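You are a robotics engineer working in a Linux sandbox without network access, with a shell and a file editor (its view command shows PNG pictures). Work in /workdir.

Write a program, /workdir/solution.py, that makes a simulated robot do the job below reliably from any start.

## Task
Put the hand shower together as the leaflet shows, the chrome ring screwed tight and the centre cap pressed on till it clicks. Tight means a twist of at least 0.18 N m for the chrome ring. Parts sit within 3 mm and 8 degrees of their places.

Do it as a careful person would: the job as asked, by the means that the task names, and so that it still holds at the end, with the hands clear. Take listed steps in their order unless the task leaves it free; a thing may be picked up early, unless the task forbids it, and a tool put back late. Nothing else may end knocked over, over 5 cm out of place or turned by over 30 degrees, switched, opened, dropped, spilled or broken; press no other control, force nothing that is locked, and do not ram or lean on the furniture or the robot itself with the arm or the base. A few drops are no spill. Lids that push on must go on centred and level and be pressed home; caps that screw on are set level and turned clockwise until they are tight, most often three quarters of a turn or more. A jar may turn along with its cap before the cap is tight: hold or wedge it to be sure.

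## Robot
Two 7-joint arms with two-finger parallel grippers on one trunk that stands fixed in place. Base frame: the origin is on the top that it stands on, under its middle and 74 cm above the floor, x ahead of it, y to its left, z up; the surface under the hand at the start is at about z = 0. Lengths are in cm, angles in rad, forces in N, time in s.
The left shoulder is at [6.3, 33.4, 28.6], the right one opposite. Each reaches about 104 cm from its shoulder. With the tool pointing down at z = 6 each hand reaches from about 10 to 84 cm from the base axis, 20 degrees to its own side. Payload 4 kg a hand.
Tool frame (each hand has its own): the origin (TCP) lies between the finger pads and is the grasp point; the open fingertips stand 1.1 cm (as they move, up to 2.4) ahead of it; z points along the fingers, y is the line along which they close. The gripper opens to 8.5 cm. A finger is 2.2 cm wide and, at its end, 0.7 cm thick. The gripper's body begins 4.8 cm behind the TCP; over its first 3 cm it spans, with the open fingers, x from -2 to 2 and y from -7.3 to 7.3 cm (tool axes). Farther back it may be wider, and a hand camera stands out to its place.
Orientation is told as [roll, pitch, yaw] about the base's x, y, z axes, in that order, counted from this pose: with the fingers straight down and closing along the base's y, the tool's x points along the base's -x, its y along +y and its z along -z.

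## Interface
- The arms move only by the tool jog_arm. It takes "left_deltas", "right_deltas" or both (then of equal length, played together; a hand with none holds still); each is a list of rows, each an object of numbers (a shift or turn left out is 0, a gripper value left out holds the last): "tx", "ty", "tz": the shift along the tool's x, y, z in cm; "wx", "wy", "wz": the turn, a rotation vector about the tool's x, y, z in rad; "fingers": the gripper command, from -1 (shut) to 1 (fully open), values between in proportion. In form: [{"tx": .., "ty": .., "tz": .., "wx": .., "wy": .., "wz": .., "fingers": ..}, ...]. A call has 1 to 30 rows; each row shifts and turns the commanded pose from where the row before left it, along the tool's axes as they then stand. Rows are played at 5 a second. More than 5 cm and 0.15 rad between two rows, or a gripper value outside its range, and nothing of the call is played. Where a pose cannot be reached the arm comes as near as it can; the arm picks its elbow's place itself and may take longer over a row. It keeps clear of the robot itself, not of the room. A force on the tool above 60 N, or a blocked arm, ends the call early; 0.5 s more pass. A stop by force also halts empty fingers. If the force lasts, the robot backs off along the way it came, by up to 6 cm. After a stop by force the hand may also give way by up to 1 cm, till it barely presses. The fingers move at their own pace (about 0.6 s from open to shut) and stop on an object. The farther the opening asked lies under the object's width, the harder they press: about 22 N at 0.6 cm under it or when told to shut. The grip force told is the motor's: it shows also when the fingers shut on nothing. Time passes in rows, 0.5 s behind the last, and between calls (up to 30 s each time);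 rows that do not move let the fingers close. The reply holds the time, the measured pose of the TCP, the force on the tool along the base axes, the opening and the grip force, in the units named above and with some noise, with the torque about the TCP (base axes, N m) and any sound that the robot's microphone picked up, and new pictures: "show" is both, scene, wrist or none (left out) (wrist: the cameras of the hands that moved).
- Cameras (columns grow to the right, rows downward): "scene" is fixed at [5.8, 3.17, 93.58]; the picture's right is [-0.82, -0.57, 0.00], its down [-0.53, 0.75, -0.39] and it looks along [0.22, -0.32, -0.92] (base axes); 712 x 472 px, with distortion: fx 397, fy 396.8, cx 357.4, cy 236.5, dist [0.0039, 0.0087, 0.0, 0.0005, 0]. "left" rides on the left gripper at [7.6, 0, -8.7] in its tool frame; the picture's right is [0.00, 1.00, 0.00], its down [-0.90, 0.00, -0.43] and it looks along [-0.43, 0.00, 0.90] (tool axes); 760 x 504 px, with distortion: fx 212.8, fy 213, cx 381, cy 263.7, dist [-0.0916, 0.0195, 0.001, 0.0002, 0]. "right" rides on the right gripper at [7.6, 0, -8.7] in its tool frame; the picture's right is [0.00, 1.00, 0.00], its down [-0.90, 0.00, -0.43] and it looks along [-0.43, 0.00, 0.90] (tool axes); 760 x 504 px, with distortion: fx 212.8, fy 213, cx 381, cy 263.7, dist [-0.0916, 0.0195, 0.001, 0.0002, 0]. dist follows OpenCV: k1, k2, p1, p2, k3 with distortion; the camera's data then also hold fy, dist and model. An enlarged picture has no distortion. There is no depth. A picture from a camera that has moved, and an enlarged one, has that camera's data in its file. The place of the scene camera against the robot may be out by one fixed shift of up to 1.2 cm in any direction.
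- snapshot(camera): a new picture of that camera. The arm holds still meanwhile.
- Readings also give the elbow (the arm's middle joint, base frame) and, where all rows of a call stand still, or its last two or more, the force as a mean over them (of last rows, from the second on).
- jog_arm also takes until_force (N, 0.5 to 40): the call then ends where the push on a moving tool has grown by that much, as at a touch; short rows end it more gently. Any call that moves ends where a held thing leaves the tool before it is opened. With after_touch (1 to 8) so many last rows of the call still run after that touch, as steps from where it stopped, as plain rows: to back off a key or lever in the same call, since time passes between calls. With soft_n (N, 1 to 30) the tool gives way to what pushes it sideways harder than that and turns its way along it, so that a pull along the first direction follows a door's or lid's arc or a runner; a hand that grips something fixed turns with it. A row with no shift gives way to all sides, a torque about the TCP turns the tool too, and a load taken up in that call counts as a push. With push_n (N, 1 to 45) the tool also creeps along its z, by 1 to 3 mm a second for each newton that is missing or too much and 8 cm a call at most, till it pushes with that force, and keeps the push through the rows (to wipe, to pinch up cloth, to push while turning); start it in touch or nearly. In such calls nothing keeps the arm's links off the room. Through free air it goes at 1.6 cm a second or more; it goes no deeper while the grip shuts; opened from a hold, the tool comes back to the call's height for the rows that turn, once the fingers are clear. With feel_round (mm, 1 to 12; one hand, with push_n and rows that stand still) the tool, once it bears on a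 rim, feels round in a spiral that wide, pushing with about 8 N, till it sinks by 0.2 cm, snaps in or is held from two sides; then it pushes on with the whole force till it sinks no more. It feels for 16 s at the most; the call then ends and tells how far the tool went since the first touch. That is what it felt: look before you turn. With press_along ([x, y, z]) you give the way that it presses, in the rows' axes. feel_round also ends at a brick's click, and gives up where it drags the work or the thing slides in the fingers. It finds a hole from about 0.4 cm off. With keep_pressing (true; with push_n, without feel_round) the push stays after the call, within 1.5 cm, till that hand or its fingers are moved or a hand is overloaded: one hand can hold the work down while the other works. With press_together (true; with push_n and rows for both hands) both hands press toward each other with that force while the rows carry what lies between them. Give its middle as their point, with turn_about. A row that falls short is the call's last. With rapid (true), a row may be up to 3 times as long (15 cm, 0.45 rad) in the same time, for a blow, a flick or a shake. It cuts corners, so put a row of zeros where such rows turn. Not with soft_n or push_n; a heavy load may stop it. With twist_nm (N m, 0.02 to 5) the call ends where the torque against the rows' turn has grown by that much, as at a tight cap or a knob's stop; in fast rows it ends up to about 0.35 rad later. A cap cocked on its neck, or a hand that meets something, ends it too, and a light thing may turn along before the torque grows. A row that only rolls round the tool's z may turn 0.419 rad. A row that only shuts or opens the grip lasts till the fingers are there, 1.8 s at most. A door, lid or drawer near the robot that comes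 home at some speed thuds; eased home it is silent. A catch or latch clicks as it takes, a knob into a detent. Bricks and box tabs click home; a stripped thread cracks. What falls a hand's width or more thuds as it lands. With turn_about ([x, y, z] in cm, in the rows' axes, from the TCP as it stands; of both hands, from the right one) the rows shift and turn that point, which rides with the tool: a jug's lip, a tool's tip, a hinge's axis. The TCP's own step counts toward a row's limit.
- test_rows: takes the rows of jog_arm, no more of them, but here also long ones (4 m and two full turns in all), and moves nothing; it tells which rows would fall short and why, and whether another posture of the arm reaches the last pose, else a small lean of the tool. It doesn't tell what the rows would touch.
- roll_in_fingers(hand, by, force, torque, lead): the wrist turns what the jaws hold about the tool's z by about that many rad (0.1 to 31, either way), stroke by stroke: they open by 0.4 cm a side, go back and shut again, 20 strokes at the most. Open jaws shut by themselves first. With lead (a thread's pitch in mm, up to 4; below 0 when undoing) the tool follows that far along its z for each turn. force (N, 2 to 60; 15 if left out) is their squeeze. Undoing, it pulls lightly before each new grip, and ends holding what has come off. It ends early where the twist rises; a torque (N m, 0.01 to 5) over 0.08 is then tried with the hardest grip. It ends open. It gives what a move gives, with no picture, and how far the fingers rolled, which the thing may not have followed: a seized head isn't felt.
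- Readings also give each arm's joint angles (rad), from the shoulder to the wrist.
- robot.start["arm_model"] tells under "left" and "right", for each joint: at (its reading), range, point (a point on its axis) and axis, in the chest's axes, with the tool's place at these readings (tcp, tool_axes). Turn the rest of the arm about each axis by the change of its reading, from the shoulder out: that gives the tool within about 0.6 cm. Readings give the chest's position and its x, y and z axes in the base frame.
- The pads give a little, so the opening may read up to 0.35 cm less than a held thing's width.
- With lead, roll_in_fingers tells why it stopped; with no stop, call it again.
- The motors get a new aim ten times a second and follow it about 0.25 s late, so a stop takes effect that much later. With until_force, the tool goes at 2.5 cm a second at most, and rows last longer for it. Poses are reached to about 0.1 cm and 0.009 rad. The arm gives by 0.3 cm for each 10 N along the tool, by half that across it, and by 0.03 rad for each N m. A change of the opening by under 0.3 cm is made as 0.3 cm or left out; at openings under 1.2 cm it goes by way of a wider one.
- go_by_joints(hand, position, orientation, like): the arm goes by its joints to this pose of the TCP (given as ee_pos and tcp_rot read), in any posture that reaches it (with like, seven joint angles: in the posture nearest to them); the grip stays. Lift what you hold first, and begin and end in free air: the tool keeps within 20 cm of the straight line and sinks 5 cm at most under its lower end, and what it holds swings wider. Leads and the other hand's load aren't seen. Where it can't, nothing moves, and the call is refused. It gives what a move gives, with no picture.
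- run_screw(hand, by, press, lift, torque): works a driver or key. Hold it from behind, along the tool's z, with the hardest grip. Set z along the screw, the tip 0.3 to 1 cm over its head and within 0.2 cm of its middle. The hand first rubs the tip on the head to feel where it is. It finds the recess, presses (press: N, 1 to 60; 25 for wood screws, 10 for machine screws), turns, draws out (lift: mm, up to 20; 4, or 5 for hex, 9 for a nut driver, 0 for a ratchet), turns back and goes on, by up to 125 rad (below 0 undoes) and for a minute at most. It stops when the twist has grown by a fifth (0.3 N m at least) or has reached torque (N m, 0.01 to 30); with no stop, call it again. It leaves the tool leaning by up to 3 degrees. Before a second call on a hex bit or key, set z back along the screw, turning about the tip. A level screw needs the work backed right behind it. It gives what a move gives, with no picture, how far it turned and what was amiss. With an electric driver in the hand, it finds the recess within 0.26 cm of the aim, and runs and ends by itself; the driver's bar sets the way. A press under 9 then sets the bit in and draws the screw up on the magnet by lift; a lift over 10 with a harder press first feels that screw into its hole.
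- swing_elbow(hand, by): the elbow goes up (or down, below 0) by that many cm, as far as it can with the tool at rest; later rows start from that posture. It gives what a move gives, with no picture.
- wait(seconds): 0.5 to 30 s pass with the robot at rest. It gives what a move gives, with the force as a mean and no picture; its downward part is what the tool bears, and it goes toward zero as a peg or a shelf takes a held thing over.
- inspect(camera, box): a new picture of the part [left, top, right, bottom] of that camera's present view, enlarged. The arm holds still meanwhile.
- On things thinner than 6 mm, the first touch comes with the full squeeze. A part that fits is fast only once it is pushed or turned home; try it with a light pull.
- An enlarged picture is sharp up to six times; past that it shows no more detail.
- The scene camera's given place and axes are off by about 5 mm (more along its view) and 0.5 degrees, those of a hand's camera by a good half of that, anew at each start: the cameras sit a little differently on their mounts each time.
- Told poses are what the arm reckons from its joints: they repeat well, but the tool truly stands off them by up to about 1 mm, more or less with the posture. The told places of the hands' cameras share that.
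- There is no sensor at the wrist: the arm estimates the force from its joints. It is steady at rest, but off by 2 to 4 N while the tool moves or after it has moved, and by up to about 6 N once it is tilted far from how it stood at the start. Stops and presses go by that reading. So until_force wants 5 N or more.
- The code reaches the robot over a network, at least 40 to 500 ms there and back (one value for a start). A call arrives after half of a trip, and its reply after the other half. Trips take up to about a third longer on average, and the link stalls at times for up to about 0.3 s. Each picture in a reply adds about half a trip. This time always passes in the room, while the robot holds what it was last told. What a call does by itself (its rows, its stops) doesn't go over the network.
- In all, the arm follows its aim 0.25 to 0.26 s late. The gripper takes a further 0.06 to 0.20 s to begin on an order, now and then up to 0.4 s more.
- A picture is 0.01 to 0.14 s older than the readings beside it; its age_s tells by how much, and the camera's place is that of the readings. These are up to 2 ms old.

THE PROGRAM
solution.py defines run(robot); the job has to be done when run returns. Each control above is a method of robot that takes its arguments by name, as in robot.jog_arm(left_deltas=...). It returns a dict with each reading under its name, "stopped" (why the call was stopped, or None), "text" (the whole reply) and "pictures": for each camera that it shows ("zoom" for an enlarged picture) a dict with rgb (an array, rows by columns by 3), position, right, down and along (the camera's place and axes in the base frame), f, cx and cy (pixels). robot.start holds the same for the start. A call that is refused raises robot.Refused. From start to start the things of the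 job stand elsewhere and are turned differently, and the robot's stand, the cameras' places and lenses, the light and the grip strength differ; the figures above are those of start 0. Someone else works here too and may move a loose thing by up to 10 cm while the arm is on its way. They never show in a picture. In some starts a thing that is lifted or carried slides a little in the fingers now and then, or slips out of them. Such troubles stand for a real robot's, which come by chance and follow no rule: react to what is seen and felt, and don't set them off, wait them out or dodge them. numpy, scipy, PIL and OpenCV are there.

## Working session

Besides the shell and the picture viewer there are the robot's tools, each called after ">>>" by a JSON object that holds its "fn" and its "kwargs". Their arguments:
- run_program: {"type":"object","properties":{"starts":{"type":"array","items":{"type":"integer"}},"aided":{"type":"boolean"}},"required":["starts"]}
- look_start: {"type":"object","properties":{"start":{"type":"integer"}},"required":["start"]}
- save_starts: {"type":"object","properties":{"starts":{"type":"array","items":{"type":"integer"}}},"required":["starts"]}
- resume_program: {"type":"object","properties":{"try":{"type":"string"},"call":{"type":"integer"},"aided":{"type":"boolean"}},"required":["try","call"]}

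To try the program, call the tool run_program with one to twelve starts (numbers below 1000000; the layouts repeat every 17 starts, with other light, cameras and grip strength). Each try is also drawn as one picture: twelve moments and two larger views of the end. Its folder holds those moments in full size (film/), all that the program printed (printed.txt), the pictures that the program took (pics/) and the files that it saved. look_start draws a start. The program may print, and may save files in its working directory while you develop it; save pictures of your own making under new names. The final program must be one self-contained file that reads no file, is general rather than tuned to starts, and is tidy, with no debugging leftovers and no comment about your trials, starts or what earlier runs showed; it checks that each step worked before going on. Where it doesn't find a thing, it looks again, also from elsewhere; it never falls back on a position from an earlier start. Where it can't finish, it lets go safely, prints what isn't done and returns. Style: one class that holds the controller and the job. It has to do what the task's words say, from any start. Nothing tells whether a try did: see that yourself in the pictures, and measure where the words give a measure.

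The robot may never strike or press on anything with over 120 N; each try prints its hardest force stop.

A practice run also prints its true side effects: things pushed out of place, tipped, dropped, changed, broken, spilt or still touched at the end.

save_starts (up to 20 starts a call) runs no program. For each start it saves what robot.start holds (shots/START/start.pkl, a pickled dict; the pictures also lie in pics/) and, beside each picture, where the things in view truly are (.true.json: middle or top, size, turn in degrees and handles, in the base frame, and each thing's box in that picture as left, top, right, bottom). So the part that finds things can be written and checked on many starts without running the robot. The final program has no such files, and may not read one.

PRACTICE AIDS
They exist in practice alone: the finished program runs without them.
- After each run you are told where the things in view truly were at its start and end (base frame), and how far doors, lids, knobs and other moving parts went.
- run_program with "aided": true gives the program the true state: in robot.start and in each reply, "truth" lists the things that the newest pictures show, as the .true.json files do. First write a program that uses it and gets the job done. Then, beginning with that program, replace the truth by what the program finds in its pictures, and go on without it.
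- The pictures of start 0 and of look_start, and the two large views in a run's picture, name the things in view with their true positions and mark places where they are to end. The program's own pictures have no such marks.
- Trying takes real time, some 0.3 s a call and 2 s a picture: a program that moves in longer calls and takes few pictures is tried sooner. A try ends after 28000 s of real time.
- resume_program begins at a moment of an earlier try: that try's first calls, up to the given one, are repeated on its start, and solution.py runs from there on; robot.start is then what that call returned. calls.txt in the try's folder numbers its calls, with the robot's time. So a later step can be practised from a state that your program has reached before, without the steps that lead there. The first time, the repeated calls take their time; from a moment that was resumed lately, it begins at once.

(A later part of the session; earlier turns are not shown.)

```bash
cd /workdir && sed -n 420,800p main.py
```

```text
        """Poses in which an idle arm is out of the way, one for each direction from its shoulder, best first."""
        outward = np.arange(-0.6, 1.7, 0.25)
        turn, far, height, heading = grid(outward, (30, 38, 47), (14, 22, 32), (-1.5, 0, 1.5)).T
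        spots = self.shoulder[hand] + far[:, None] * unit(SIDE[hand] * turn)
        poses = np.column_stack([spots[:, :2], height, SIDE[hand] * turn + heading, 0 * turn])
        cost = risk((self.clearance(hand, poses, other=keep_off) - 2) / 2) + 2 * abs(turn - 0.4)
        cost += 0.05 * (far - height) + 0.2 * abs(poses[:, 3] - self.aim[hand][3]) + self.random.random(len(poses))
        order = np.argsort(cost)
        return poses[order[np.sort(np.unique(turn[order], return_index=True)[1])]]

    # ------------------------------------------------------------------ seeing

    @staticmethod
    def view(picture):
        return SimpleNamespace(rgb=picture['rgb'], position=np.array(picture['position'], float),
                               axes=np.column_stack([picture['right'], picture['down'], picture['along']]),
                               focal=np.array([picture['f'], picture.get('fy', picture['f'])]),
                               middle=np.array([picture['cx'], picture['cy']]), dist=picture.get('dist', [0] * 5))

    @staticmethod
    def corrected(view, error):
        return SimpleNamespace(**{**vars(view), 'position': view.position + view.axes @ error[:3],
                                  'axes': view.axes @ Rotation.from_rotvec(error[3:6]).as_matrix()})

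    @staticmethod
    def project(view, points):
        """Pixels of points; far outside the picture for those the camera faces away from."""
        rays = (points - view.position) @ view.axes
        flat = rays[..., :2] / np.maximum(rays[..., 2:], 1e-3)
        square = (flat ** 2).sum(-1, keepdims=True)
        bent = flat * (1 + view.dist[0] * square + view.dist[1] * square ** 2)
        return np.where(square < 9, view.middle + view.focal * bent, -1e4)

    @staticmethod
    def unproject(view, pixels, height):
        """The points at that height behind pixels of an enlarged picture."""
        rays = np.append((pixels - view.middle) / view.focal, np.ones_like(pixels[..., :1]), -1) @ view.axes.T
        return view.position + rays * ((height - view.position[2]) / rays[..., 2])[..., None]

    def sample(self, view, image, points, border=cv2.BORDER_REPLICATE):
        pixels = self.project(view, points).astype(np.float32)
        return cv2.remap(image, pixels[..., 0], pixels[..., 1], cv2.INTER_LINEAR, borderMode=border)

    def from_above(self, view, image, middle, half, cell, border=cv2.BORDER_REPLICATE):
        """The level plane through `middle` as a map with rows along x, and the points of that map."""
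        steps = np.arange(-round(half / cell), round(half / cell) + 1) * cell
        points = (grid(steps, steps, [0]) + middle[:3]).reshape(len(steps), len(steps), 3)
        blur = 0.4 * cell * view.focal[0] / length(middle[:3] - view.position)
        return self.sample(view, cv2.GaussianBlur(image, None, max(blur, 0.7)), points, border), points

    @staticmethod
    def tones(view):
        return np.log(view.rgb.astype(np.float32) + 12)

    @staticmethod
    def colours(view):
        """Masks of the colours that tell the parts, the leaflet and the table apart."""
        rgb = cv2.GaussianBlur(view.rgb.astype(np.float32), None, 1.0) + 4
        light, red, yellow = np.log(rgb.mean(-1)), np.log(rgb[..., 0] / rgb[..., 1]), np.log(rgb[..., 1] / rgb[..., 2])
        return {'wood': (red > 0.1) & (yellow > 0.05) & (red + yellow > 0.28) & (light > 3.2),
                'white': (abs(red) + abs(yellow) < 0.24) & (light > 4.75),
                'dark': (red + yellow < 0.28) & (light < 4.9) | (light < 3.2),
                'blue': (red < -0.08) & (yellow < -0.08),
                'green': (red < -0.1) & (yellow > 0.08),
                'red': (red - yellow > 0.35) & (light > 3.2)}

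    def shoot(self, hand, box):
        """An enlarged picture, with the tool's position and axes at that moment."""
        view = self.view(self.robot.inspect(camera=hand, box=[int(side) for side in box])['pictures']['zoom'])
        axes = view.axes @ self.mount[hand][1].T
        view.tool = view.position - axes @ self.mount[hand][0], axes
        return self.corrected(view, self.camera_error.get(hand, np.zeros(6)))

    def close_up(self, hand, point, radius):
        """An enlarged picture of all that lies within the radius of a point."""
        position, axes = self.measured(hand)
        camera = self.view(self.robot.start['pictures'][hand])
        camera.position, camera.axes = position + axes @ self.mount[hand][0], axes @ self.mount[hand][1]
        pixels = self.project(camera, point[:3] + radius * unit(np.arange(12) * np.pi / 6))
        size = np.array(camera.rgb.shape[1::-1])
        half = np.minimum(np.maximum(np.ptp(pixels, axis=0) / 2 + 4, size / 12), size / 2)
        middle = np.clip((pixels.max(0) + pixels.min(0)) / 2, half, size - half)
        return self.shoot(hand, [*middle - half, *middle + half])

    @staticmethod
    def rim_points(view, part, middle):
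        """Points on a part's round edges from the middle of its top, and the way across each edge."""
        points, normals, sight = [], [], view.position - middle[:3]
        for radius, depth in part.rims:
            across = unit(np.linspace(0, 2 * np.pi, int(40 + 25 * radius), endpoint=False))
            if depth > 0.5:
                across = across[across @ unit(bearing(sight)) > 0.3]
            spread = part.bulge * abs(across @ sight - radius) / sight[2] * (1 if radius >= part.radius else -1)
            points.append((radius + spread[:, None]) * across - [0, 0, depth])
            normals.append(across)
        return np.concatenate(points), np.concatenate(normals)

    def edge_field(self, view, image, middle, half, cell):
        """A map of the level plane: the doubled direction of its edges as numbers of a size up to 1, and its points."""
        flat, points = self.from_above(view, image, middle, half, cell)
        slope_x, slope_y = np.gradient(cv2.GaussianBlur(flat, None, 1.0), axis=(0, 1))
        field = ((slope_x + 1j * slope_y) ** 2).sum(2)
        return field / (abs(field) + (0.016 + 0.2 * cell) ** 2), points

    def likeness(self, view, image, part, middle, search, cell):
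        """For the points around `middle`: how much the edges there run like the part's rims (up to 1)."""
        offsets, normals = self.rim_points(view, part, middle)
        offsets = self.unproject(view, self.project(view, middle + offsets), middle[2]) - middle
        ways = np.exp(2j * bearing(normals))
        if part.name == WHEEL and cell > 0.1:  # from afar its vanes show better than its hub
            offsets, ways = np.concatenate([offsets, 0.95 * normals, 1.25 * normals]), np.concatenate([ways, -ways, -ways])
        margin = int(abs(offsets).max() / cell) + 2
        field, points = self.edge_field(view, image, middle, search + margin * cell, cell)
        stencil = np.zeros((2 * margin + 1,) * 2, np.complex64)
        np.add.at(stencil, tuple(np.rint(offsets[:, :2] / cell).astype(int).T + margin), ways)
        score = sum(cv2.matchTemplate(np.float32(half(field)), np.float32(half(stencil)), cv2.TM_CCORR)
                    for half in (np.real, np.imag))
        return score / len(offsets), points[margin:-margin, margin:-margin]

    def match(self, view, image, part, guess, search):
        """Where within `search` of the guess the part fits best, and how well."""
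        cell = max(0.02, (search + part.radius) / 130, 0.7 * length(guess - view.position) / view.focal[0])
        score, points = self.likeness(view, image, part, guess, search, min(cell, 0.1))
        return points[np.unravel_index(score.argmax(), score.shape)], score.max()

    def refine(self, view, image, part, middle):
        """Fits the part's rims to the edges next to them."""
        image = cv2.GaussianBlur(image, None, 1.0)
        pixel = length(middle - view.position) / view.focal[0]
        offsets, normals = self.rim_points(view, part, middle)
        for window in (0.06 + 1.5 * pixel, 0.03 + 1.5 * pixel):
            steps = np.linspace(-window, window, 41)
            lines = (middle + offsets)[:, None] + normals[:, None] * steps[:, None]
            slope = length(np.gradient(cv2.GaussianBlur(self.sample(view, image, lines), (9, 1), 0), axis=1))
            peak, strength = slope.argmax(1), slope.max(1) * pixel / (steps[1] - steps[0])
            weight = np.minimum(strength / 0.04, 1) * (peak > 2) * (peak < 38)
            edges = self.project(view, lines[np.arange(len(lines)), peak])

            flat = self.unproject(view, edges, middle[2] + offsets[:, 2])[:, :2]
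            fit = least_squares(lambda centre: weight * (length(flat - centre) - length(offsets[:, :2])),
                                middle[:2], loss='soft_l1', f_scale=pixel / 2)
            middle = np.append(fit.x, middle[2])
        return middle

    def marks_turn(self, view, image, part, middle):
        """Which way the part's spots point, or None if they do not show."""
        turns = np.radians(np.arange(360.0))
        contrast, scale = np.zeros(360), view.focal[0] / length(middle - view.position)
        for distance, count, size in part.marks:
            soft = cv2.GaussianBlur(image, None, max(0.5 * size * scale, 0.5))
            circle = self.sample(view, soft, middle + distance * unit(turns[None]))[0]
            odd = (circle - np.median(circle, 0)) @ ([1, 0, -0.1] if part.name == WHEEL else [-1 / 3] * 3)
            for spot in range(count):
                contrast += np.roll(odd, -round(360 * spot / count)) / count / len(part.marks)
        return turns[contrast.argmax()] if contrast.max() > 0.08 else None

    def measure(self, view, part, guess, search, least=0.45, strict=False):
        """The place of a part near the guess and at its height. None if it fits worse than `least`, or
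        if `strict` and its colour or its marks do not show."""
        image = self.tones(view)
        middle, score = self.match(view, image, part, guess[:3], search)
        if score < least:
            return None
        middle = self.refine(view, image, part, middle)
        turn = self.marks_turn(view, image, part, middle) if part.marks else guess[3]
        if strict and (turn is None or self.shows_colour(view, part, middle) < 0.15):
            return None
        if turn is not None and part.name == DISC:
            hole = self.measure(view, HOLE, np.append(middle + HOLE_OFFSET * unit(turn), 0), 0.5)
            turn = turn if hole is None else bearing(hole[:3] - middle)
        return np.append(middle, guess[3] if turn is None else guess[3] + wrap(turn - guess[3], part.period))

    def on_or_off_rack(self, view, part, guess, search):
        """The guess at the height that fits the picture best."""
        if part.name not in (SEAL, PLATE):
            return guess
        tries = [self.unproject(view, self.project(view, guess[:3]), part.height + z) for z in (RACK_TOP, 0)]
        on, off = (self.match(view, self.tones(view), part, point, search)[1] for point in tries)
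        return np.append(tries[int(off > on + 0.03)], guess[3])

    def shows_colour(self, view, part, place):
        """The share of a part's top that has its colour."""
        points = place[:3] + part.radius * np.linspace(0.3, 0.9, 8)[:, None, None] * unit(np.arange(48) * np.pi / 24)
        return self.sample(view, np.float32(self.colours(view)[part.colour]), points).mean() if part.colour else 1

    def hidden_by_leaflet(self, view, points):
        sight = points[..., None, :] + (view.position - points[..., None, :]) * np.linspace(0, 1, 30)[:, None]
        return self.room_distance(sight).min(-1) < 0.5

    def candidates(self, view, part, least, count=3):
        """Spots on the table that look like a part in shape and colour, best first."""
        cell, height = 0.125, part.height + RACK_TOP * (part.name in (SEAL, PLATE))
        middle = self.unproject(view, np.array(view.rgb.shape[1::-1]) / 2, height)
        search = 0.9 * length(middle - view.position)
        score, points = self.likeness(view, self.tones(view), part, middle, search, cell)
        if part.colour:
            mask = self.sample(view, np.float32(self.colours(view)[part.colour]), points, cv2.BORDER_CONSTANT)
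            size = int(1.6 * part.radius / cell) | 1
            score += 0.4 * np.minimum(2 * cv2.blur(mask, (size, size)), 1) - 0.4
        found = []
        for _ in range(5 * count):
            point = points[np.unravel_index(score.argmax(), score.shape)]
            if score.max() < least or len(found) == count:
                break
            score[length(points - point) < 2] = 0
            taken = [length(point[:2] - place[:2]) < PARTS[known].radius for known, place in self.place.items()]
            if not any(taken) and not self.hidden_by_leaflet(view, point):
                found.append(np.append(point, 0))
        return found

    def shaft_turn(self, view, head):
        """The handle's turn, from its shaft: a band of lengthwise edges with wood on both sides. None if there is none."""
        cell, reach, turns = 0.125, 20, np.radians(np.arange(0, 360, 0.5))
        field, points = self.edge_field(view, self.tones(view), np.array([*head[:2], 1.25]), reach, cell)
        wood = self.sample(view, np.float32(self.colours(view)['wood']), points)

        def band(image, *aside):
            offsets = grid(-np.arange(5, 17.5, 0.5), np.linspace(*aside, 9)) @ [1, 1j] * np.exp(1j * turns)[:, None]
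            return image[tuple(np.rint((half(offsets) + reach) / cell).astype(int) for half in (np.real, np.imag))].mean(1)

        edges = -(band(field, -1.3, 1.3) * np.exp(-2j * turns)).real
        score = edges * (1 - band(wood, -1.3, 1.3)) * np.sqrt(0.2 + band(wood, -3.2, -1.3) * band(wood, 1.3, 3.2))
        return turns[score.argmax()] if score.max() > 0.15 else None

    def scan(self, hand, names, least):
        """Looks for parts in what the hand's camera sees from where it is."""
        view = self.shoot(hand, CLEAR_VIEW)
        for name in names:
            part = self.top if name == HANDLE else PARTS[name]
            for guess in self.candidates(view, part, least - 0.42):
                close = self.close_up(hand, guess, part.radius + 2)
                place = self.measure(close, part, self.on_or_off_rack(close, part, guess, 1.5), 1.5, least, True)
                if place is not None:
                    self.place[name] = place
                    break
        if HANDLE in names and HANDLE in self.place:
            head = self.place.pop(HANDLE)
            turn = self.shaft_turn(self.shoot(self.overlook(head), CLEAR_VIEW), head)
            if turn is not None:
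                self.place[HANDLE] = np.array([*head[:2], PARTS[HANDLE].height, turn])

    def overlook(self, spot, distance=38):
        """Brings a free hand's camera to look at a spot on the table, and returns that hand."""
        choices = []
        for hand in [hand for hand in SIDE if not self.held[hand]]:
            poses = np.pad(grid(np.arange(12) * np.pi / 6, (0, 0.3, 0.6)), ((0, 0), (3, 0)))
            axes = tool_axes(poses)
            poses[:, :3] = [*spot[:2], 0] - axes @ (self.mount[hand][0] + distance * np.array([-0.09, 0, 1]))
            poses = self.unwound(hand, poses)
            cost = risk(self.clearance(hand, poses, OPEN) - 1) + 5 * poses[:, 4] + self.random.random(len(poses))
            cost += 0.03 * length((poses - self.aim[hand])[:, :3]) + 0.5 * abs(poses[:, 3] - self.aim[hand][3])
            choices.append((cost.min(), hand, poses[cost.argmin()]))
        _, hand, pose = min(choices, key=lambda choice: choice[0])
        self.travel(hand, pose)
        if self.state[hand + '_width'] < OPEN - 0.5:
            self.set_fingers(hand, OPEN)
        return hand

    def find(self, names, near=()):
        """Looks for parts around the spots `near`, then all over the table, twice."""
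        for name in names:
            self.place.pop(name, None)
        spots = [spot for spot in SURVEY_SPOTS if np.append(spot, 0) @ unit(self.wall[1]) < self.wall[0] - 12]
        for least, spot in [(least, spot) for least in (0.74, 0.6) for spot in (*near, *spots)]:
            missing = [name for name in names if name not in self.place]
            if missing:
                self.scan(self.overlook(spot), missing, least)
        if not all(name in self.place for name in names):
            raise RuntimeError('not found: ' + ', '.join(name for name in names if name not in self.place))

    def map_room(self, views):
        """Finds the leaflet and the wall, both as pale against the wooden table."""
        cell, reach, levels = 0.5, 110, (0, 3, 6, 9, 12)
        maps = []
        for view in views:
            masks = self.colours(view)
            image = np.float32(np.dstack([masks['white'], masks['wood'], ~masks['wood']]))
            maps.append([self.from_above(view, image, np.array([0, 0, z]), reach, cell, cv2.BORDER_CONSTANT)[0]
                         for z in levels])
        maps = np.array(maps)

        def contrast(level, pale, wood, layer=0):
            a, b = (np.rint((np.clip(p[..., :2], -reach, reach) + reach) / cell).astype(int) for p in (pale, wood))
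            return (maps[:, level, a[..., 0], a[..., 1], layer] * maps[:, level, b[..., 0], b[..., 1], 1]).sum(0).mean(-1)

        def leaflet_score(poses, gap):
            foot, back, side = poses[:, None] * [1, 1, 0], unit(poses[:, 2:]), unit(poses[:, 2:] + np.pi / 2)
            bottom = foot + np.linspace(-1, 1, 14)[:, None] * (LEAFLET_HALF_WIDTH - gap) * side
            score = 4 * contrast(0, bottom + gap * back, bottom - gap * back)
            outward = np.array([[1], [-1]]) * side
            for level, z in list(enumerate(levels))[1:]:
                edge = foot + z / np.tan(LEAFLET_SLOPE) * back + LEAFLET_HALF_WIDTH * outward
                score += contrast(level, edge - gap * outward, edge + gap * outward)
            return score / 8

        poses = grid(np.arange(20, 80, 2.0), np.arange(-50, 51, 2.0), np.arange(-2.1, 2.11, 0.1))
        best = poses[leaflet_score(poses, 2.5).argmax()]
        poses = best + grid(np.arange(-3, 3.1, 0.3), np.arange(-3, 3.1, 0.3), np.arange(-0.12, 0.121, 0.02))
        score = leaflet_score(poses, 1.5) + leaflet_score(poses, 0.6)
        x, y, away = poses[score.argmax()]
        self.leaflet = np.array([x, y, 0]), away

        walls = grid(np.arange(30, 110, 0.5), away + np.arange(-0.2, 0.21, 0.01))
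        back, side = unit(walls[:, 1:]), unit(walls[:, 1:] + np.pi / 2)
        behind = walls[:, 0] - back[:, 0] @ self.leaflet[0] - LEAFLET_HALF_WIDTH * abs(np.sin(walls[:, 1] - away))
        room = walls[:, 0] - np.max([back[:, 0] @ shoulder for shoulder in self.shoulder.values()], 0)
        possible = (behind > LEAFLET_DEPTH - 1) & (behind < LEAFLET_DEPTH + 12) & (room > 10)
        line = walls[:, :1, None] * back + np.arange(-100, 101, 2.0)[:, None] * side
        edge = sum(contrast(0, line + gap * back, line - gap * back, 2) for gap in (0.5, 1.5, 4)) / 3
        self.wall = walls[(2 * possible + edge - 0.001 * behind - 0.002 * np.minimum(room, 20)).argmax()]
        return score.max()

    def survey(self):
        """Finds the leaflet, the wall and all parts."""
        views = [self.view(picture) for picture in self.robot.start['pictures'].values()]
        for spot in SURVEY_SPOTS:
            if self.map_room(views) > 2.7:
                break
            hand = self.overlook(spot)
            views.append(self.view(self.robot.snapshot(camera=hand)['pictures'][hand]))
        self.find(SEARCH_ORDER)
        self.rack = [self.place[name][:2] for name in (SEAL, PLATE) if self.place[name][2] > RACK_TOP]

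    def calibrate(self, hand):
        """Finds how the hand's camera truly sits, from pictures of one large part from several sides."""
        def stations(name):
            back, height, turn = np.array([(*stand, turn) for turn in np.arange(-2.4, 2.5, 0.6)
                                           for stand in ((0, 4), (7.6, 9), (3, 18))]).T
            heading = bearing(self.place[name][:3] - self.shoulder[hand]) + turn
            poses = np.column_stack([self.place[name][:3] - back[:, None] * unit(heading), heading, 0 * heading])
            poses[:, 2] = np.maximum(poses[:, 2] + height, 5.5)
            free = (self.clearance(hand, poses, OPEN) > 1).reshape(-1, 3).all(1)
            poses = poses.reshape(-1, 3, 5)[free]
            return poses[np.linspace(0, len(poses) - 1, 3).astype(int)] if len(poses) else poses

        targets = {name: stations(name) for name in (DISC, CHAMBER, PLATE)}
        name = max(targets, key=lambda name: np.ptp(targets[name][..., 3]) if len(targets[name]) else -1)
        poses = [pose for index, group in enumerate(targets[name]) for pose in group[::1 if index % 2 else -1]]
        self.camera_error[hand], views = np.zeros(6), []
        for pose in poses:
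            self.travel(hand, pose)
            views.append(self.close_up(hand, self.place[name], 3.8))
        self.lift(hand, 3)

        def misfit(values):
            points = [self.unproject(self.corrected(view, values), pixel, place[2]) for view, pixel in sightings]
            return np.append((np.array(points)[:, :2] - values[6:]) / 0.03, values[:6] / ([0.3] * 3 + [0.005] * 3))

        place, error = self.place.pop(name), np.zeros(6)
        for missing in (len(views) // 2, 1):
            seen = [self.measure(self.corrected(view, error), PARTS[name], place, 1.4) for view in views]
            sightings = [(view, self.project(self.corrected(view, error), spot[:3]))
                         for view, spot in zip(views, seen) if spot is not None]
            if len(sightings) < max(len(views) - missing, 3):
                raise RuntimeError(f'the {name} left the view of the {hand} camera')
            fit = least_squares(misfit, np.append(error, place[:2]))
            error, place[:2] = fit.x[:6], fit.x[6:]
        if abs(fit.fun).max() > 5:
            raise RuntimeError(f'the pictures of the {hand} camera do not agree')
        self.camera_error[hand], self.place[name] = error, place
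        return fit

    # ------------------------------------------------------- choosing how to hold

    @staticmethod
    def grips(name, along=(7.5, 9.5, 11.5), leans=np.arange(-3, 6) * 0.15):
        """All ways to take a part; the handle is taken that far along its shaft."""
        part = PARTS[name]
        headings = {HANDLE: np.arange(2) * np.pi, WHEEL: (np.arange(8) + 0.5) * np.pi / 4}
        offsets = {HANDLE: along, SEAL: (-2.6, 2.6)}
        heading, lean, offset = grid(headings.get(name, np.arange(24) * np.pi / 12), leans,
                                     offsets.get(name, [0])).T
        cos, sin = np.cos(lean), np.sin(lean)
        ahead = offset * np.cos(heading) * (name == HANDLE) - sin
        up = part.height - part.bite - 1.1 * abs(sin)
        return np.column_stack([ahead * cos + up * sin, offset * (name == SEAL),
                                ahead * sin - up * cos + fingertip(part.width), heading, lean])

    @staticmethod
    def seats(name, handle):
        """The places on the head where a part may end."""
```

```bash
cd /workdir && sed -n 800,1200p main.py
```

```text
        """The places on the head where a part may end."""
        part = PARTS[name]
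        x, y, _ = handle[:3] + (name == STRAINER) * HOLE_OFFSET * unit(handle[3])
        return grid([x], [y], [part.seat + part.height], handle[3] + np.arange(0, 2 * np.pi - 0.01, part.period))

    def looking_down(self, hand, poses, head):
        """The poses raised and shifted so that the camera is right over the head."""
        poses = raised(poses, HOVER)
        poses[..., :2] = (head[:3] - tool_axes(poses) @ self.mount[hand][0])[..., :2]
        return poses

    def effort(self, hand, name, places, grips, head=None):
        """How awkward each of the places is in each of the grips; with `head`, the places are seats on it."""
        poses = self.unwound(hand, holding(places[:, None], grips).reshape(-1, 5))
        needed = [poses, raised(poses, HOVER)] + ([] if head is None else [self.looking_down(hand, poses, head)])
        skip = (name,) if head is None else (name, HANDLE)
        cost = risk(np.min([self.clearance(hand, each, PARTS[name].width + FINGER_PLAY, skip) for each in needed], 0))
        cost += 0.2 * abs(poses[:, 3] - bearing(poses[:, :3] - self.shoulder[hand]))
        if head is not None:
            cost += 200 * (abs(poses[:, 4]) > 0.16) + 200 * (name == STRAINER) * abs(np.sin(poses[:, 3] - head[3]))
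        return cost.reshape(len(places), len(grips))

    def plan(self, name, goals, head=None, tip=None):
        """The cost, hand, grip and goal of the best way to bring a part to one of the goals.
        `tip` is the fingers' lean as they take it and as they let go, where these are to differ."""
        choices, place = [], self.place[name]
        grips = self.grips(name, leans=tip[:1]) if tip else self.grips(name)
        ends = np.column_stack([grips[:, :4], grips[:, 4] + (tip[1] - tip[0] if tip else 0)])
        awkward = (20 if name in (SEAL, PLATE) else 10) * abs(grips[:, 4]) + 2 * (grips[:, 4] != 0)
        for hand in SIDE:
            cost = self.effort(hand, name, place[None], grips)[0] + 0.02 * length(place[:3] - self.aim[hand][:3])
            cost += awkward * (not tip) + (name == HANDLE) * (length(grips[:, :3]) - 7.5) / 2
            best = np.argsort(cost + 200 * (head is not None) * (abs(grips[:, 4]) > 0.16))[:24]
            cost = cost[best] + self.effort(hand, name, goals, ends[best], head) + 0.02 * length(goals - place)[:, None]
            goal, grip = np.unravel_index(cost.argmin(), cost.shape)
            choices.append((cost.min(), hand, grips[best[grip]], goals[goal]))
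        return min(choices, key=lambda choice: choice[0])

    def screw_plan(self, handle):
        """The cost, the turning hand, its first and last pose in a stroke, and the other hand's grip on the shaft."""
        choices, grips = [], self.grips(HANDLE, (11, 13.5, 16))
        upright = next(grip for grip in self.grips(RING) if not grip[3:].any())
        for hand, holder in OTHER.items():
            turns = bearing(handle[:3] - self.shoulder[hand]) + np.linspace(2.7, -2.7, 19)
            sweep = holding(grid(handle[:1], handle[1:2], [PARTS[RING].seat + PARTS[RING].height], turns), upright)
            holds = self.body(holder, self.unwound(holder, holding(handle, grips)), 3)
            room = np.min([np.minimum(self.apart(self.body(hand, poses, 7.4), holds),
                                      self.clearance(hand, poses, 7.4, (HANDLE, RING))[:, None])
                           for poses in (sweep, raised(sweep, HOVER))], 0)
            hold_cost = self.effort(holder, HANDLE, handle[None], grips)[0] + 2 * abs(grips[:, 4])
            for count in (4, 7, 10):
                cost = risk(np.array([room[first:first + count + 1].min(0) for first in range(19 - count)]) - 0.5)
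                cost += hold_cost + 10 / count
                first, grip = np.unravel_index(cost.argmin(), cost.shape)
                choices.append((cost.min(), hand, sweep[[first, first + count]], grips[grip]))
        return min(choices, key=lambda choice: choice[0])

    def work_cost(self, handle):
        """How awkward the job is with the handle at this place."""
        seats, grips = self.seats(STRAINER, handle), self.grips(STRAINER)
        upright = grips[~grips[:, 3:].any(1)]
        return self.screw_plan(handle)[0] + min(self.effort(hand, STRAINER, seats, upright, handle).min() for hand in SIDE)

    def free_places(self, name, count):
        """Places on the table that are clear of everything and in easy reach of both arms, best first."""
        turns = np.arange(12) * np.pi / 6
        places = grid(np.arange(20, 58, 4), np.arange(-24, 25, 4), [PARTS[name].height], turns[:12 if name == HANDLE else 1])
        outlines, others = np.array([self.outline(name, place) for place in places]), self.obstacles((name,))
        free = (length(outlines[:, :, None, :2] - others[:, :2]) - others[:, 2] - outlines[..., 2:3]).min((1, 2))
        free = np.minimum(free, self.room_distance(outlines[..., :3] * [1, 1, 0] + [0, 0, 8]).min(1) - 5)
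        reach = np.array([length(places[:, :2] - shoulder[:2]) for shoulder in self.shoulder.values()])
        near = self.place[name] if name in self.place else self.place[HANDLE]
        cost = risk(free / 2 - 1) + (((reach - 47) / 15) ** 4).sum(0) + 0.02 * length((places - near)[:, :2])
        best = places[np.argsort(cost)[:count]]
        return best if name == HANDLE else np.array([place + [0, 0, 0, turn] for place in best for turn in turns])

    # ---------------------------------------------------------------- handling

    def sight(self, hand, name, place):
        """The place of a part that should lie right under the hand."""
        part = PARTS[name]
        view = self.close_up(hand, place, part.radius + 1.6)
        seen = self.measure(view, part, self.on_or_off_rack(view, part, place, 1.4), 1.4, 0.6)
        if seen is None or abs(seen[3] - place[3]) > 0.25:
            raise RuntimeError(f'the {name} is no longer where it was seen')
        return seen

    def take(self, hand, name, grip):
        """Goes to a part, looks at it on the way down and shuts the fingers on it."""
        part = PARTS[name]
        pose = self.unwound(hand, holding(self.place[name], grip))
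        self.travel(hand, raised(pose, HOVER), [pose])
        self.set_fingers(hand, part.width + FINGER_PLAY * (1 + (name == HANDLE)))
        place = self.place.pop(name)
        if name != HANDLE:
            place = self.sight(hand, name, place)
            pose = self.unwound(hand, holding(place, grip))
        self.move(hand, raised(pose, HOVER), raised(pose, part.height - part.bite + 0.6))
        if name != HANDLE:
            view = self.close_up(hand, place, part.radius + 0.6)
            if self.match(view, self.tones(view), part, place[:3], 0.4)[1] < 0.45:
                raise RuntimeError(f'the {name} is no longer under the fingers')
        if self.lower(hand, pose[2] + 0.1, 0.3) > pose[2] + 0.4:
            raise RuntimeError(f'the fingers met something on the way down to the {name}')
        self.settle(hand, pose, 0.06)
        width = self.set_fingers(hand, part.width - 0.6)
        if abs(width - part.width) > 0.3:
            raise RuntimeError(f'the fingers missed the {name}')
        position, axes = self.measured(hand)
        offset = (place[:3] - position) @ axes
        self.place[name] = place
        self.held[hand] = SimpleNamespace(name=name, width=width, balls=[],
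                                          grip=np.array([offset[0], grip[1], offset[2], *grip[3:]]))

    def pick_up(self, hand, name, grip):
        self.take(hand, name, grip)
        load, pose = self.held[hand], self.aim[hand]
        for x, y, radius, _ in self.outline(name):
            middle = np.array([x, y, self.place[name][2] - PARTS[name].height + radius / 2])
            centres = (middle + radius / 2 * unit(np.arange(6) * np.pi / 3) - pose[:3]) @ tool_axes(pose)
            load.balls += [(*centre, radius / 2) for centre in centres]
        del self.place[name]
        self.lift(hand, CARRY)

    def check_load(self, hand):
        load = self.held[hand]
        if load and (self.state[hand + '_width'] < load.width - 0.3 or 'left the tool' in (self.state['stopped'] or '')):
            self.held[hand] = None
            raise RuntimeError(f'the {load.name} slipped out of the fingers')

    def release(self, hand):
        load, self.held[hand] = self.held[hand], None
        self.set_fingers(hand, max(load.width + 0.7 + 2 * (load.name == HANDLE), 1.25))
        self.back_off(hand)

    def set_down(self, hand, goal):
        load = self.held[hand]
        pose = self.unwound(hand, holding(goal, load.grip))
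        self.travel(hand, raised(pose, CARRY + abs(pose[4])), [raised(pose, HOVER), pose])
        self.lower(hand, pose[2] - 0.3)
        self.place[load.name] = goal.copy()
        self.release(hand)

    def locate_head(self, hand):
        """Measures the head from right above. Returns that picture, or None if the handle had to be sought."""
        known = self.place[HANDLE]
        head = np.array([*known[:2], self.top.height, known[3]])
        view = self.close_up(hand, head, 3.9)
        head = hole = self.measure(view, self.top, head, 1.2)
        if head is not None and WHEEL not in self.done:
            part, height = (PARTS[STRAINER], 4.0) if STRAINER in self.done else (HOLE, head[2])
            hole = self.measure(view, part, np.array([*self.seats(STRAINER, head)[0, :2], height, 0]), 0.45)
            if hole is not None:
                known[3] += wrap(bearing(hole - head) - known[3])
        if hole is None:
            self.find([HANDLE], [known])
            return None
        known[:2] = head[:2]
        return view

    def approach_head(self, name, grip, hands):
        """Measures the head with the handiest hand. Returns that hand, its seat for the part, and the picture."""
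        for _ in range(3):
            head = self.place[HANDLE]
            seats = self.seats(name, head)
            cost = np.array([self.effort(hand, name, seats, grip[None], head)[:, 0] for hand in hands])
            cost += [0.3 * abs(self.unwound(hand, holding(seats, grip))[:, 3] - self.aim[hand][3])
                     + 0.03 * length(head[:3] - self.aim[hand][:3]) for hand in hands]
            if cost.min() > 60:
                raise RuntimeError('the head is out of reach')
            which, index = np.unravel_index(cost.argmin(), cost.shape)
            hand = hands[which]
            pose = self.unwound(hand, holding(seats[index], grip))
            self.travel(hand, self.looking_down(hand, pose, head), [raised(pose, HOVER), pose])
            view = self.locate_head(hand)
            if view:
                return hand, self.seats(name, self.place[HANDLE])[index], view
        raise RuntimeError('the head cannot be made out')

    def measure_load(self, hand):
        """Looks how the part sits in the fingers now."""
        load, (position, axes) = self.held[hand], self.measured(hand)
        expected = np.append(position + axes @ load.grip[:3], bearing(axes[:, 0]) - load.grip[3])
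        view = self.close_up(hand, expected, PARTS[load.name].radius + 0.8)
        seen = self.measure(view, PARTS[load.name], expected, 0.7)
        if seen is None:
            raise RuntimeError(f'the {load.name} has shifted in the fingers')
        axes = view.tool[1]
        load.grip[:4] = *(seen[:3] - view.tool[0]) @ axes, load.grip[3] + np.clip(expected[3] - seen[3], -0.2, 0.2)

    def put_on(self, hand):
        """Brings the load onto its seat and lets go of it there."""
        load = self.held[hand]
        name, part = load.name, PARTS[load.name]
        _, seat, _ = self.approach_head(name, load.grip, [hand])
        pose = self.unwound(hand, holding(seat, load.grip))
        self.move(hand, raised(pose, HOVER), raised(pose, POST_TOP + 0.6 - part.seat))
        self.measure_load(hand)
        pose = self.unwound(hand, holding(seat, load.grip))
        self.settle(hand, raised(pose, part.entry + 0.4 - part.seat))
        pose[2] += SEAL_DROP * (name == SEAL)
        high = self.lower(hand, pose[2] - 0.4 * (name != SEAL)) - pose[2]
        for feel in ({}, {'feel_round': 1.5}, {'feel_round': 3}):
            if high > 0.2 and name != SEAL:
                self.press(hand, [{}] * 10, push_n=8, press_along=list(-tool_axes(pose)[2]), **feel)
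                high = self.aim[hand][2] - pose[2]
        if high > 0.25:
            raise RuntimeError(f'the {name} stops {high:.1f} cm above its seat')
        self.release(hand)

    def check_seated(self, name):
        """Looks from above whether the part lies at its seat. Returns a hand and its pose with the fingertips there."""
        grip = np.array([0, 0, fingertip(0), 0, 0])
        hand, seat, view = self.approach_head(CAP if name == CAP else SEAL, grip, list(SIDE))
        goal = self.seats(name, self.place[HANDLE])[0]
        seen = self.measure(view, PARTS[name], goal, 0.6)
        if seen is None or length((seen - goal)[:2]) > 0.25:
            raise RuntimeError(f'the {name} is not on its seat')
        return hand, self.unwound(hand, holding(seat, grip))

    def press_seal(self, hand, pose):
        """Feels with a fingertip on each side of the neck that the seal ring lies down on the shoulder."""
        pose[2] = SEAL_TOP + fingertip(5.35)
        self.set_fingers(hand, 5.35)
        self.move(hand, raised(pose, HOVER), raised(pose, 1.4))
        self.settle(hand, raised(pose, 1.4))
        high = self.lower(hand, pose[2] - 0.1) - pose[2]
        self.lift(hand, HOVER)
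        if high > 0.25:
            raise RuntimeError(f'the {SEAL} has not gone down over the neck')

    def press_cap(self, hand, pose):
        """Presses on the cap with shut fingers, harder and harder, till it clicks."""
        self.set_fingers(hand, 0)
        self.move(hand, raised(pose, HOVER), raised(pose, 0.8))
        self.settle(hand, raised(pose, 0.8), 0.08)
        self.lower(hand, pose[2] - 0.4)
        clicked = any(self.press(hand, [{}] * 8, push_n=force).get('heard') for force in (15, 25, 35, 45, 45))
        self.back_off(hand)
        if not clicked:
            raise RuntimeError(f'the {CAP} did not click')

    def screw_ring(self):
        """One hand holds the shaft; the other turns the ring clockwise, stroke by stroke, till it is tight."""
        self.find([HANDLE], [self.place[HANDLE]])
        _, hand, (first, last), hold = self.screw_plan(self.place[HANDLE])
        self.take(OTHER[hand], HANDLE, hold)
        self.travel(hand, raised(first, HOVER))
        self.set_fingers(hand, 7.4)
        ring = np.array([*first[:2], self.top.height, 0])
        ring = self.measure(self.close_up(hand, ring, 4.2), self.top, ring, 1.4)
        if ring is None:
            raise RuntimeError(f'the {RING} cannot be made out')
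        first[:2] = last[:2] = self.place[HANDLE][:2] = ring[:2]
        self.move(hand, raised(first, HOVER), raised(first, 2.5))
        self.lower(hand, first[2], 0.3)
        turned, sunk, stops = 0, 0, 0
        while stops < 2 and turned < 25:
            self.settle(hand, raised(first, -sunk), 0.06)
            self.set_fingers(hand, PARTS[RING].width - 0.8)
            start = self.measured(hand)[0][2]
            rows = [{'wz': 0.05}] * 8 if stops else [{'wz': 0.15}] * int((first[3] - last[3]) / 0.15)
            self.aim[hand] = (first + last) / 2
            stopped = self.press(hand, rows, push_n=6, twist_nm=TIGHT_NM)['stopped']
            turned, sunk = turned + first[3] - self.aim[hand][3], sunk + start - self.aim[hand][2]
            stops = stops + 1 if 'torque' in (stopped or '') else 0
            self.set_fingers(hand, 6.9)
        self.back_off(hand)
        self.release(OTHER[hand])
        if stops < 2:
            raise RuntimeError(f'the {RING} does not get tight')
        self.top.height -= THREAD_SINK

    # ----------------------------------------------------------------- the job

    def arrange_handle(self):
        """Moves the handle to a better place if the job cannot be done well where it lies."""
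        cost = self.work_cost(self.place[HANDLE])
        if cost < 8:
            return
        self.find([HANDLE], [self.place[HANDLE]])
        goals = self.free_places(HANDLE, 60)
        costs = np.array([self.work_cost(goal) for goal in goals])
        detour, hand, grip, goal = self.plan(HANDLE, goals[costs < costs.min() + 1.5])
        if costs.min() + detour / 4 + 3 < cost:
            self.pick_up(hand, HANDLE, grip)
            self.set_down(hand, goal)

    def bring(self, name):
        """Picks a part up and puts it on, by way of a handier spot on the table where that is needed."""
        cost, hand, grip, _ = self.plan(name, self.seats(name, self.place[HANDLE]), self.place[HANDLE])
        if cost > 12:
            detour, helper, first_grip, spot = self.plan(name, self.free_places(name, 5))
            if detour + 6 < cost:
                self.pick_up(helper, name, first_grip)
                self.set_down(helper, spot)
                cost, hand, grip, _ = self.plan(name, self.seats(name, self.place[HANDLE]), self.place[HANDLE])
        if cost > 100:
            raise RuntimeError(f'there is no room to take the {name}')
        self.pick_up(hand, name, grip)
        self.put_on(hand)

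    def fit(self, name):
        """One step of the leaflet."""
        if name not in self.done:
            self.bring(name)
            self.done.append(name)
            if name in (DISC, CHAMBER, PLATE, RING):
                self.top = on_top(PARTS[name], PARTS[name].seat + PARTS[name].height)
        hand, pose = self.check_seated(name)
        if name == SEAL:
            self.press_seal(hand, pose)
        if name == CAP:
            self.press_cap(hand, pose)
        if name == RING:
            self.screw_ring()

    def free_hands(self):
        """Gets both hands empty and off the work. A part that is carried is laid on the table."""
        for hand in SIDE:
            load, width = self.held[hand], self.state[hand + '_width']
            if load and (load.name in self.place or width < load.width - 0.3):
                self.held[hand] = None
            if not self.held[hand]:
                self.set_fingers(hand, max(width + 1, 1.25))
            if self.aim[hand][2] < 12:
                self.back_off(hand)
        for hand, load in self.held.items():
            if load:
                goals = self.free_places(load.name, 10)
                self.set_down(hand, goals[self.effort(hand, load.name, goals, load.grip[None]).argmin()])

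    def insist(self, step, *arguments):
        """Does a step. After a mishap it frees the hands, seeks what is lost and begins the step again."""
        for attempt in range(ATTEMPTS):
            try:
                if attempt:
                    spot = self.aim[self.active]
                    self.free_hands()
                    self.find([name for name in SEARCH_ORDER if name not in self.place and name not in self.done], [spot])
                return step(*arguments)
            except (RuntimeError, self.robot.Refused) as mishap:
                print(f'Mishap: {mishap}.')
        raise RuntimeError('too many mishaps in one step')

    def run(self):
        finished = 0
        try:
            self.insist(self.survey)
            for hand in SIDE:
                self.insist(self.calibrate, hand)
            self.insist(self.arrange_handle)
            for name in STEPS:
                self.insist(self.fit, name)
                finished += 1
        except RuntimeError as reason:
            print(f'Giving up: {reason}. Not done: {", ".join(STEPS[finished:])}.')
        with suppress(RuntimeError, self.robot.Refused):
            self.free_hands()


def run(robot):
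    ShowerAssembly(robot).run()
```

```bash
cd /workdir && cat solution.py && echo ------- && cat dbg.py && echo ------- && cat stub.py && echo ------ && cat rep.py && cat ed.py && ls
```

```text
import sys; sys.path.insert(0,'/workdir')
from dbg import *
def tip(s,name,leans):
    part=PARTS[name]; goals=s.free_places(name,8); goals[:,2]=part.radius*np.sin(leans[1]-leans[0])+.1
    cost,hand,grip,goal=s.plan(name,goals,tip=leans); s.say('tip',name,cost,hand,grip,goal)
    s.pick_up(hand,name,grip); s.held[hand].grip[4]=leans[1]; s.set_down(hand,goal)
    for d in (38,22):
        h=s.overlook(goal,d); t=s.tr(name)[1]; s.close_up(h,np.array(t['centre']),part.radius+2); s.log[-1]['by']='look'
    s.say('RESULT',name,t); s.place[name]=np.array([*t['centre'][:2],part.height,0])
def exp(s):
    s.survey()
    for h in SIDE: s.calibrate(h)
    for name,leans in ((CHAMBER,(-.65,1.45)),(PLATE,(-.6,1.4)),(RING,(-.85,1.45)),(WHEEL,(-.65,1.45)),(STRAINER,(-.45,1.12)),(CAP,(-.45,1.12))):
        try: tip(s,name,leans)
        except RuntimeError as e: main.print(e); s.free_hands()
def run(robot): go(robot,exp)
-------
import sys,pickle,traceback,numpy as np,cv2
sys.path.insert(0,'/workdir')
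import main
from main import *
np.set_printoptions(precision=2,suppress=True,linewidth=200)
OUT=None; ELB=[]; CUR=[]
def print(*a):
    global OUT
    OUT=OUT or open('dbg.txt','w'); OUT.write(' '.join(map(str,a))+'\n'); OUT.flush()
def mp(*a):
    e=sys.exc_info()[1]
    if CUR: CUR.append(0); pickle.dump({k:v for k,v in vars(CUR[0]).items() if k not in('robot','log','state')}|{'state':{k:v for k,v in CUR[0].state.items() if k!='pictures'}},open(f'mishap{len(CUR)-1}.pkl','wb'))
    print('PRINT',*a,'' if e is None else ' < '.join(f'{f.name}:{f.lineno}' for f in traceback.extract_tb(e.__traceback__)[::-1] if 'main' in f.filename))
    __import__('builtins').print(*[str(x)[:110] for x in a])
main.print=mp
class Spy:
    def __init__(s,robot): s._r=robot; s.T={}; s.n=0; s.start=robot.start; s.Refused=robot.Refused; s.t=0; s.note(robot.start); s.pics=0
    def note(s,r):
        for t in r.get('truth',None) or []: s.T[t['name']]=dict(t,at=s.n)
        s.t=r.get('time',s.t)
    def __getattr__(s,k):
        f=getattr(s._r,k)
        def g(**kw):
            r=f(**kw); s.n+=1; s.note(r); s.pics+=len(r.get('pictures') or {})
            if r.get('heard'): print(f'   [{s.n}] HEARD',r['heard'])
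            if r.get('stopped') and 'as much as was asked' not in r['stopped']: print(f'   [{s.n}] STOPPED',r['stopped'][:170])
            return r
        return g
class Dbg(ShowerAssembly):
    def __init__(s,robot):
        super().__init__(Spy(robot)); s.log=[]
    def tr(s,name):
        t=s.robot.T.get('shower handle' if name in(HANDLE,'side hole') else name)
        if t is None: return None
        c=np.array(t['centre'],float); a=np.radians(t['yaw'])
        if name in(HANDLE,'side hole'): return np.array([*(c-(8.05+1.35*(name!=HANDLE))*unit(a))[:2],3,a+np.pi]),t
        return np.array([*c[:2],t['foot_top_z'][1]-.2*(name==SEAL),a+np.pi*(name==DISC)]),t
    def cmp(s,name,p):
        q=s.tr(name)
        if q is None or p is None: return ''
        d=p-q[0]; d[3]=np.degrees(wrap(d[3],2*np.pi if name==HANDLE else PARTS[name].period)) if name==HANDLE or name in PARTS and PARTS[name].marks else 0
        return f'err {d} tilt {q[1]["tilt"]}'+(' (old)' if q[1]['at']<s.robot.n else '')
    def say(s,*a): print(f'[{s.robot.n} t{s.robot.t:.0f}]',*a)
    def shoot(s,hand,box):
        v=super().shoot(hand,box); v.n=s.robot.n; v.hand=hand
        s.log.append(dict(vars(v),rgb=cv2.imencode('.jpg',v.rgb,[1,97])[1],T=dict(s.robot.T),calls=[],by=sys._getframe(2).f_code.co_name+'/'+sys._getframe(1).f_code.co_name)); return v
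    def match(s,*a):
        r=super().match(*a); s.scores.append(round(float(r[1]),2)); return r
    scores=[]
    def measure(s,view,part,guess,search,*a,**k):
        by=sys._getframe(1).f_code.co_name; name=part.name
        p=super().measure(view,part,guess,search,*a,**k)
        if by!='measure':
            s.log[-1]['calls'].append((by,part,guess.copy(),search,a,p))
            if by!='calibrate' and not (by=='scan' and p is None and max(s.scores)<.5) or p is None and by!='scan': s.say('  ',by,name,s.scores,p,'moved %.2f'%length((p-guess)[:2]) if p is not None else guess,s.cmp(name,p))
            s.scores=[]
        return p
    def calibrate(s,hand):
        f=super().calibrate(hand); s.say('calibrated',hand,f.x[:3],f.x[3:6]*1000,'n',(len(f.fun)-6)//2,'max res %.3f'%(abs(f.fun[:-6]).max()*.03)); return f
    def find(s,names,near=()):
        s.say('find',list(names)); super().find(names,near)
        for n in names: s.say('  found',n,s.place[n],s.cmp(n,s.place[n]))
    def overlook(s,spot,*a):
        h=super().overlook(spot,*a); s.say(' overlook',spot,h,s.aim[h]); return h
    def jog(s,hand,rows,**o):
        r=super().jog(hand,rows,**o)
        if s.leaflet is not None:
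            el=np.array(r[hand+'_elbow'],float); c=s.body(hand,s.aim[hand][None])[0][0]; m=c[-4]
            ELB.append((hand,s.robot.n,s.aim[hand].copy(),el,m,np.array(r[hand+'_joint angles']),s.wall.copy(),s.measured(hand)[0]))
            if 'short' in r['text'] or 'clear of' in r['text']: s.say('TEXT',s.aim[hand],np.array(r[hand+'_joint angles']),[l for l in r['text'].split('\n') if 'short' in l or 'clear of' in l])
            if s.room_distance(el)<10 and length(el-s.last_el.get(hand,0))>1 or r['stopped'] and 'blocked' in r['stopped']: s.say('      elbow',hand,el,'model',m,'room %.1f'%s.room_distance(el),'aim',s.aim[hand],np.array(r[hand+'_joint angles'])); s.last_el[hand]=el
        return r
    last_el={}
    def map_room(s,v):
        r=super().map_room(v); s.say('room',r,s.leaflet,s.wall); return r
    def parking(s,hand,k):
        for p in super().parking(hand,k): s.say(' parking',hand,p); yield p
    def take(s,hand,name,grip):
        s.say('take',hand,name,grip); super().take(hand,name,grip); s.t_grip=s.robot.t; s.say(' took',s.held[hand].grip,s.held[hand].width,s.aim[hand],s.state[hand+'_ft_force'])
    def set_down(s,hand,goal):
        s.say('set_down',hand,goal); super().set_down(hand,goal)
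    def measure_load(s,hand):
        g=s.held[hand].grip.copy(); super().measure_load(hand); s.say(' load change',s.held[hand].grip-g)
    def lower(s,hand,to,*a):
        z=super().lower(hand,to,*a); s.say('   lower to %.2f got %.2f'%(to,z),s.state[hand+'_ft_force'],'TOUCH' if s.state['stopped'] else ''); return z
    def press(s,hand,rows,**o):
        r=super().press(hand,rows,**o); s.say('   press',o.get('push_n'),s.aim[hand],s.state[hand+'_ft_force'],s.state[hand+'_wrist_torque'],s.state[hand+'_width']); return r
    def free_hands(s):
        s.say('free_hands',{k:(t['centre'],t['tilt'],t['yaw']) for k,t in s.robot.T.items() if t['tilt']>3}); super().free_hands()
    def fit(s,name):
        s.say('=== fit',name); super().fit(name)
        T=s.robot.T; h=T['shower handle']['yaw']
        s.say('TURNS after',name,'handle',h,{k.split()[-1]:round(float(np.degrees(wrap(np.radians(T[k]['yaw']-h),PARTS[k].period)))) for k in (DISC,CHAMBER,PLATE) if k in s.done},'z',T[name]['centre'][2],'tilt',T[name]['tilt'])
    def straighten(s,hand):
        m=s.body(hand,s.aim[hand][None])[0][0,-4]; a=length(m-s.state[hand+'_elbow']); q=s.state[hand+'_joint angles'][2]; t=s.robot.t; n=s.robot.n
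        super().straighten(hand); s.say('     straighten',hand,'%.1f -> %.1f q3 %.2f -> %.2f dt %.1f calls %d'%(a,length(m-s.state[hand+'_elbow']),q,s.state[hand+'_joint angles'][2],s.robot.t-t,s.robot.n-n),s.measured(hand)[0]-s.aim[hand][:3])
    def check_load(s,hand):
        if s.held[hand] and 'left the tool' in (s.state['stopped'] or ''): s.say('SLIP',s.held[hand].name,s.aim[hand],'since grip %.1f s'%(s.robot.t-s.t_grip))
        super().check_load(hand)
def go(robot,fn=None):
    global OUT
    OUT=None; ELB.clear(); d=Dbg(robot); CUR[:]=[d]
    try: (fn or Dbg.run)(d)
    except Exception as e: d.say(' < '.join(f'{f.name}:{f.lineno}' for f in traceback.extract_tb(e.__traceback__)[::-1] if 'main' in f.filename)); main.print('CRASH',repr(e))
    d.say('end; pictures',d.robot.pics)
    pickle.dump(d.log,open('log.pkl','wb')); pickle.dump(ELB,open('elb.pkl','wb'))
-------
import sys; sys.path.insert(0,'/workdir')
from dbg import go
def run(robot): go(robot)
------
import sys,glob,re
for d in sorted(glob.glob(f'/workdir/runs/{sys.argv[1]}_*'),key=lambda d:int(d.split('start')[1])):
    L=open(d+'/dbg.txt').read().split('\n'); print('---',d.split('/')[-1],L[-2])
    last=None
    for i,l in enumerate(L):
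        show='PRINT' in l or 'SLIP' in l or 'TEXT' in l or ('free_hands' in l and '{}' not in l) or 'blocked' in l or 'force' in l and 'STOPPED' in l
        m=re.search(r'elbow.*room ([\d.]+)',l)
        if m and float(m.group(1))<8.5: show=True
        m=re.search(r'load change \[(.*)\]',l)
        if m and max(abs(float(x)) for x in m.group(1).split())>.2: show=True; l=L[i-1]+' | '+l
        m=re.search(r'measure_load.*tilt (\d+)',l)
        if m and int(m.group(1))>2: show=True
        if 'TURNS after centre' in l and max(abs(int(x)) for x in re.findall(r"': (-?\d+)",l))>3: show=True
        l=re.sub(r'\s+',' ',l); l=re.sub(r' < (fit|insist):.*','',l)
        if show and l!=last: print(l[:200]); last=l
class Ed:
    def __init__(s,f='/workdir/main.py'): s.f=f; s.t=open(f).read()
    def rep(s,a,b):
        assert s.t.count(a)==1,(s.t.count(a),a)
        s.t=s.t.replace(a,b)
    def span(s,a,b,new):
        assert s.t.count(a)==1,(s.t.count(a),a)
        i=s.t.index(a); j=s.t.index(b,i) if b else len(s.t)
        s.t=s.t[:i]+new+s.t[j:]
    def save(s): open(s.f,'w').write(s.t); compile(s.t,s.f,'exec')
__pycache__
an1.py
an2.py
cal5.npy
dbg.py
dev0.py
dev1.py
dev2.py
dev3.py
e1.py
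ed.py
exp031.py
lay.py
main.py
main_old1.py
main_old2.py
main_v1.py
main_v2.py
mont.py
pics
rep.py
runs
shots
solution.py
start0
stub.py
t_cand.py
t_close.py
t_jam.py
t_meas.py
t_mis.py
t_plan.py
t_rect.py
t_room.py
t_tmp.py
t_wall.py
t_wheel.py
t_wide.py
v
```

```bash
cd /workdir && cp solution.py exp035.py && cp main.py main_v3.py && cp main.py solution.py
```

```text
(no output)
```

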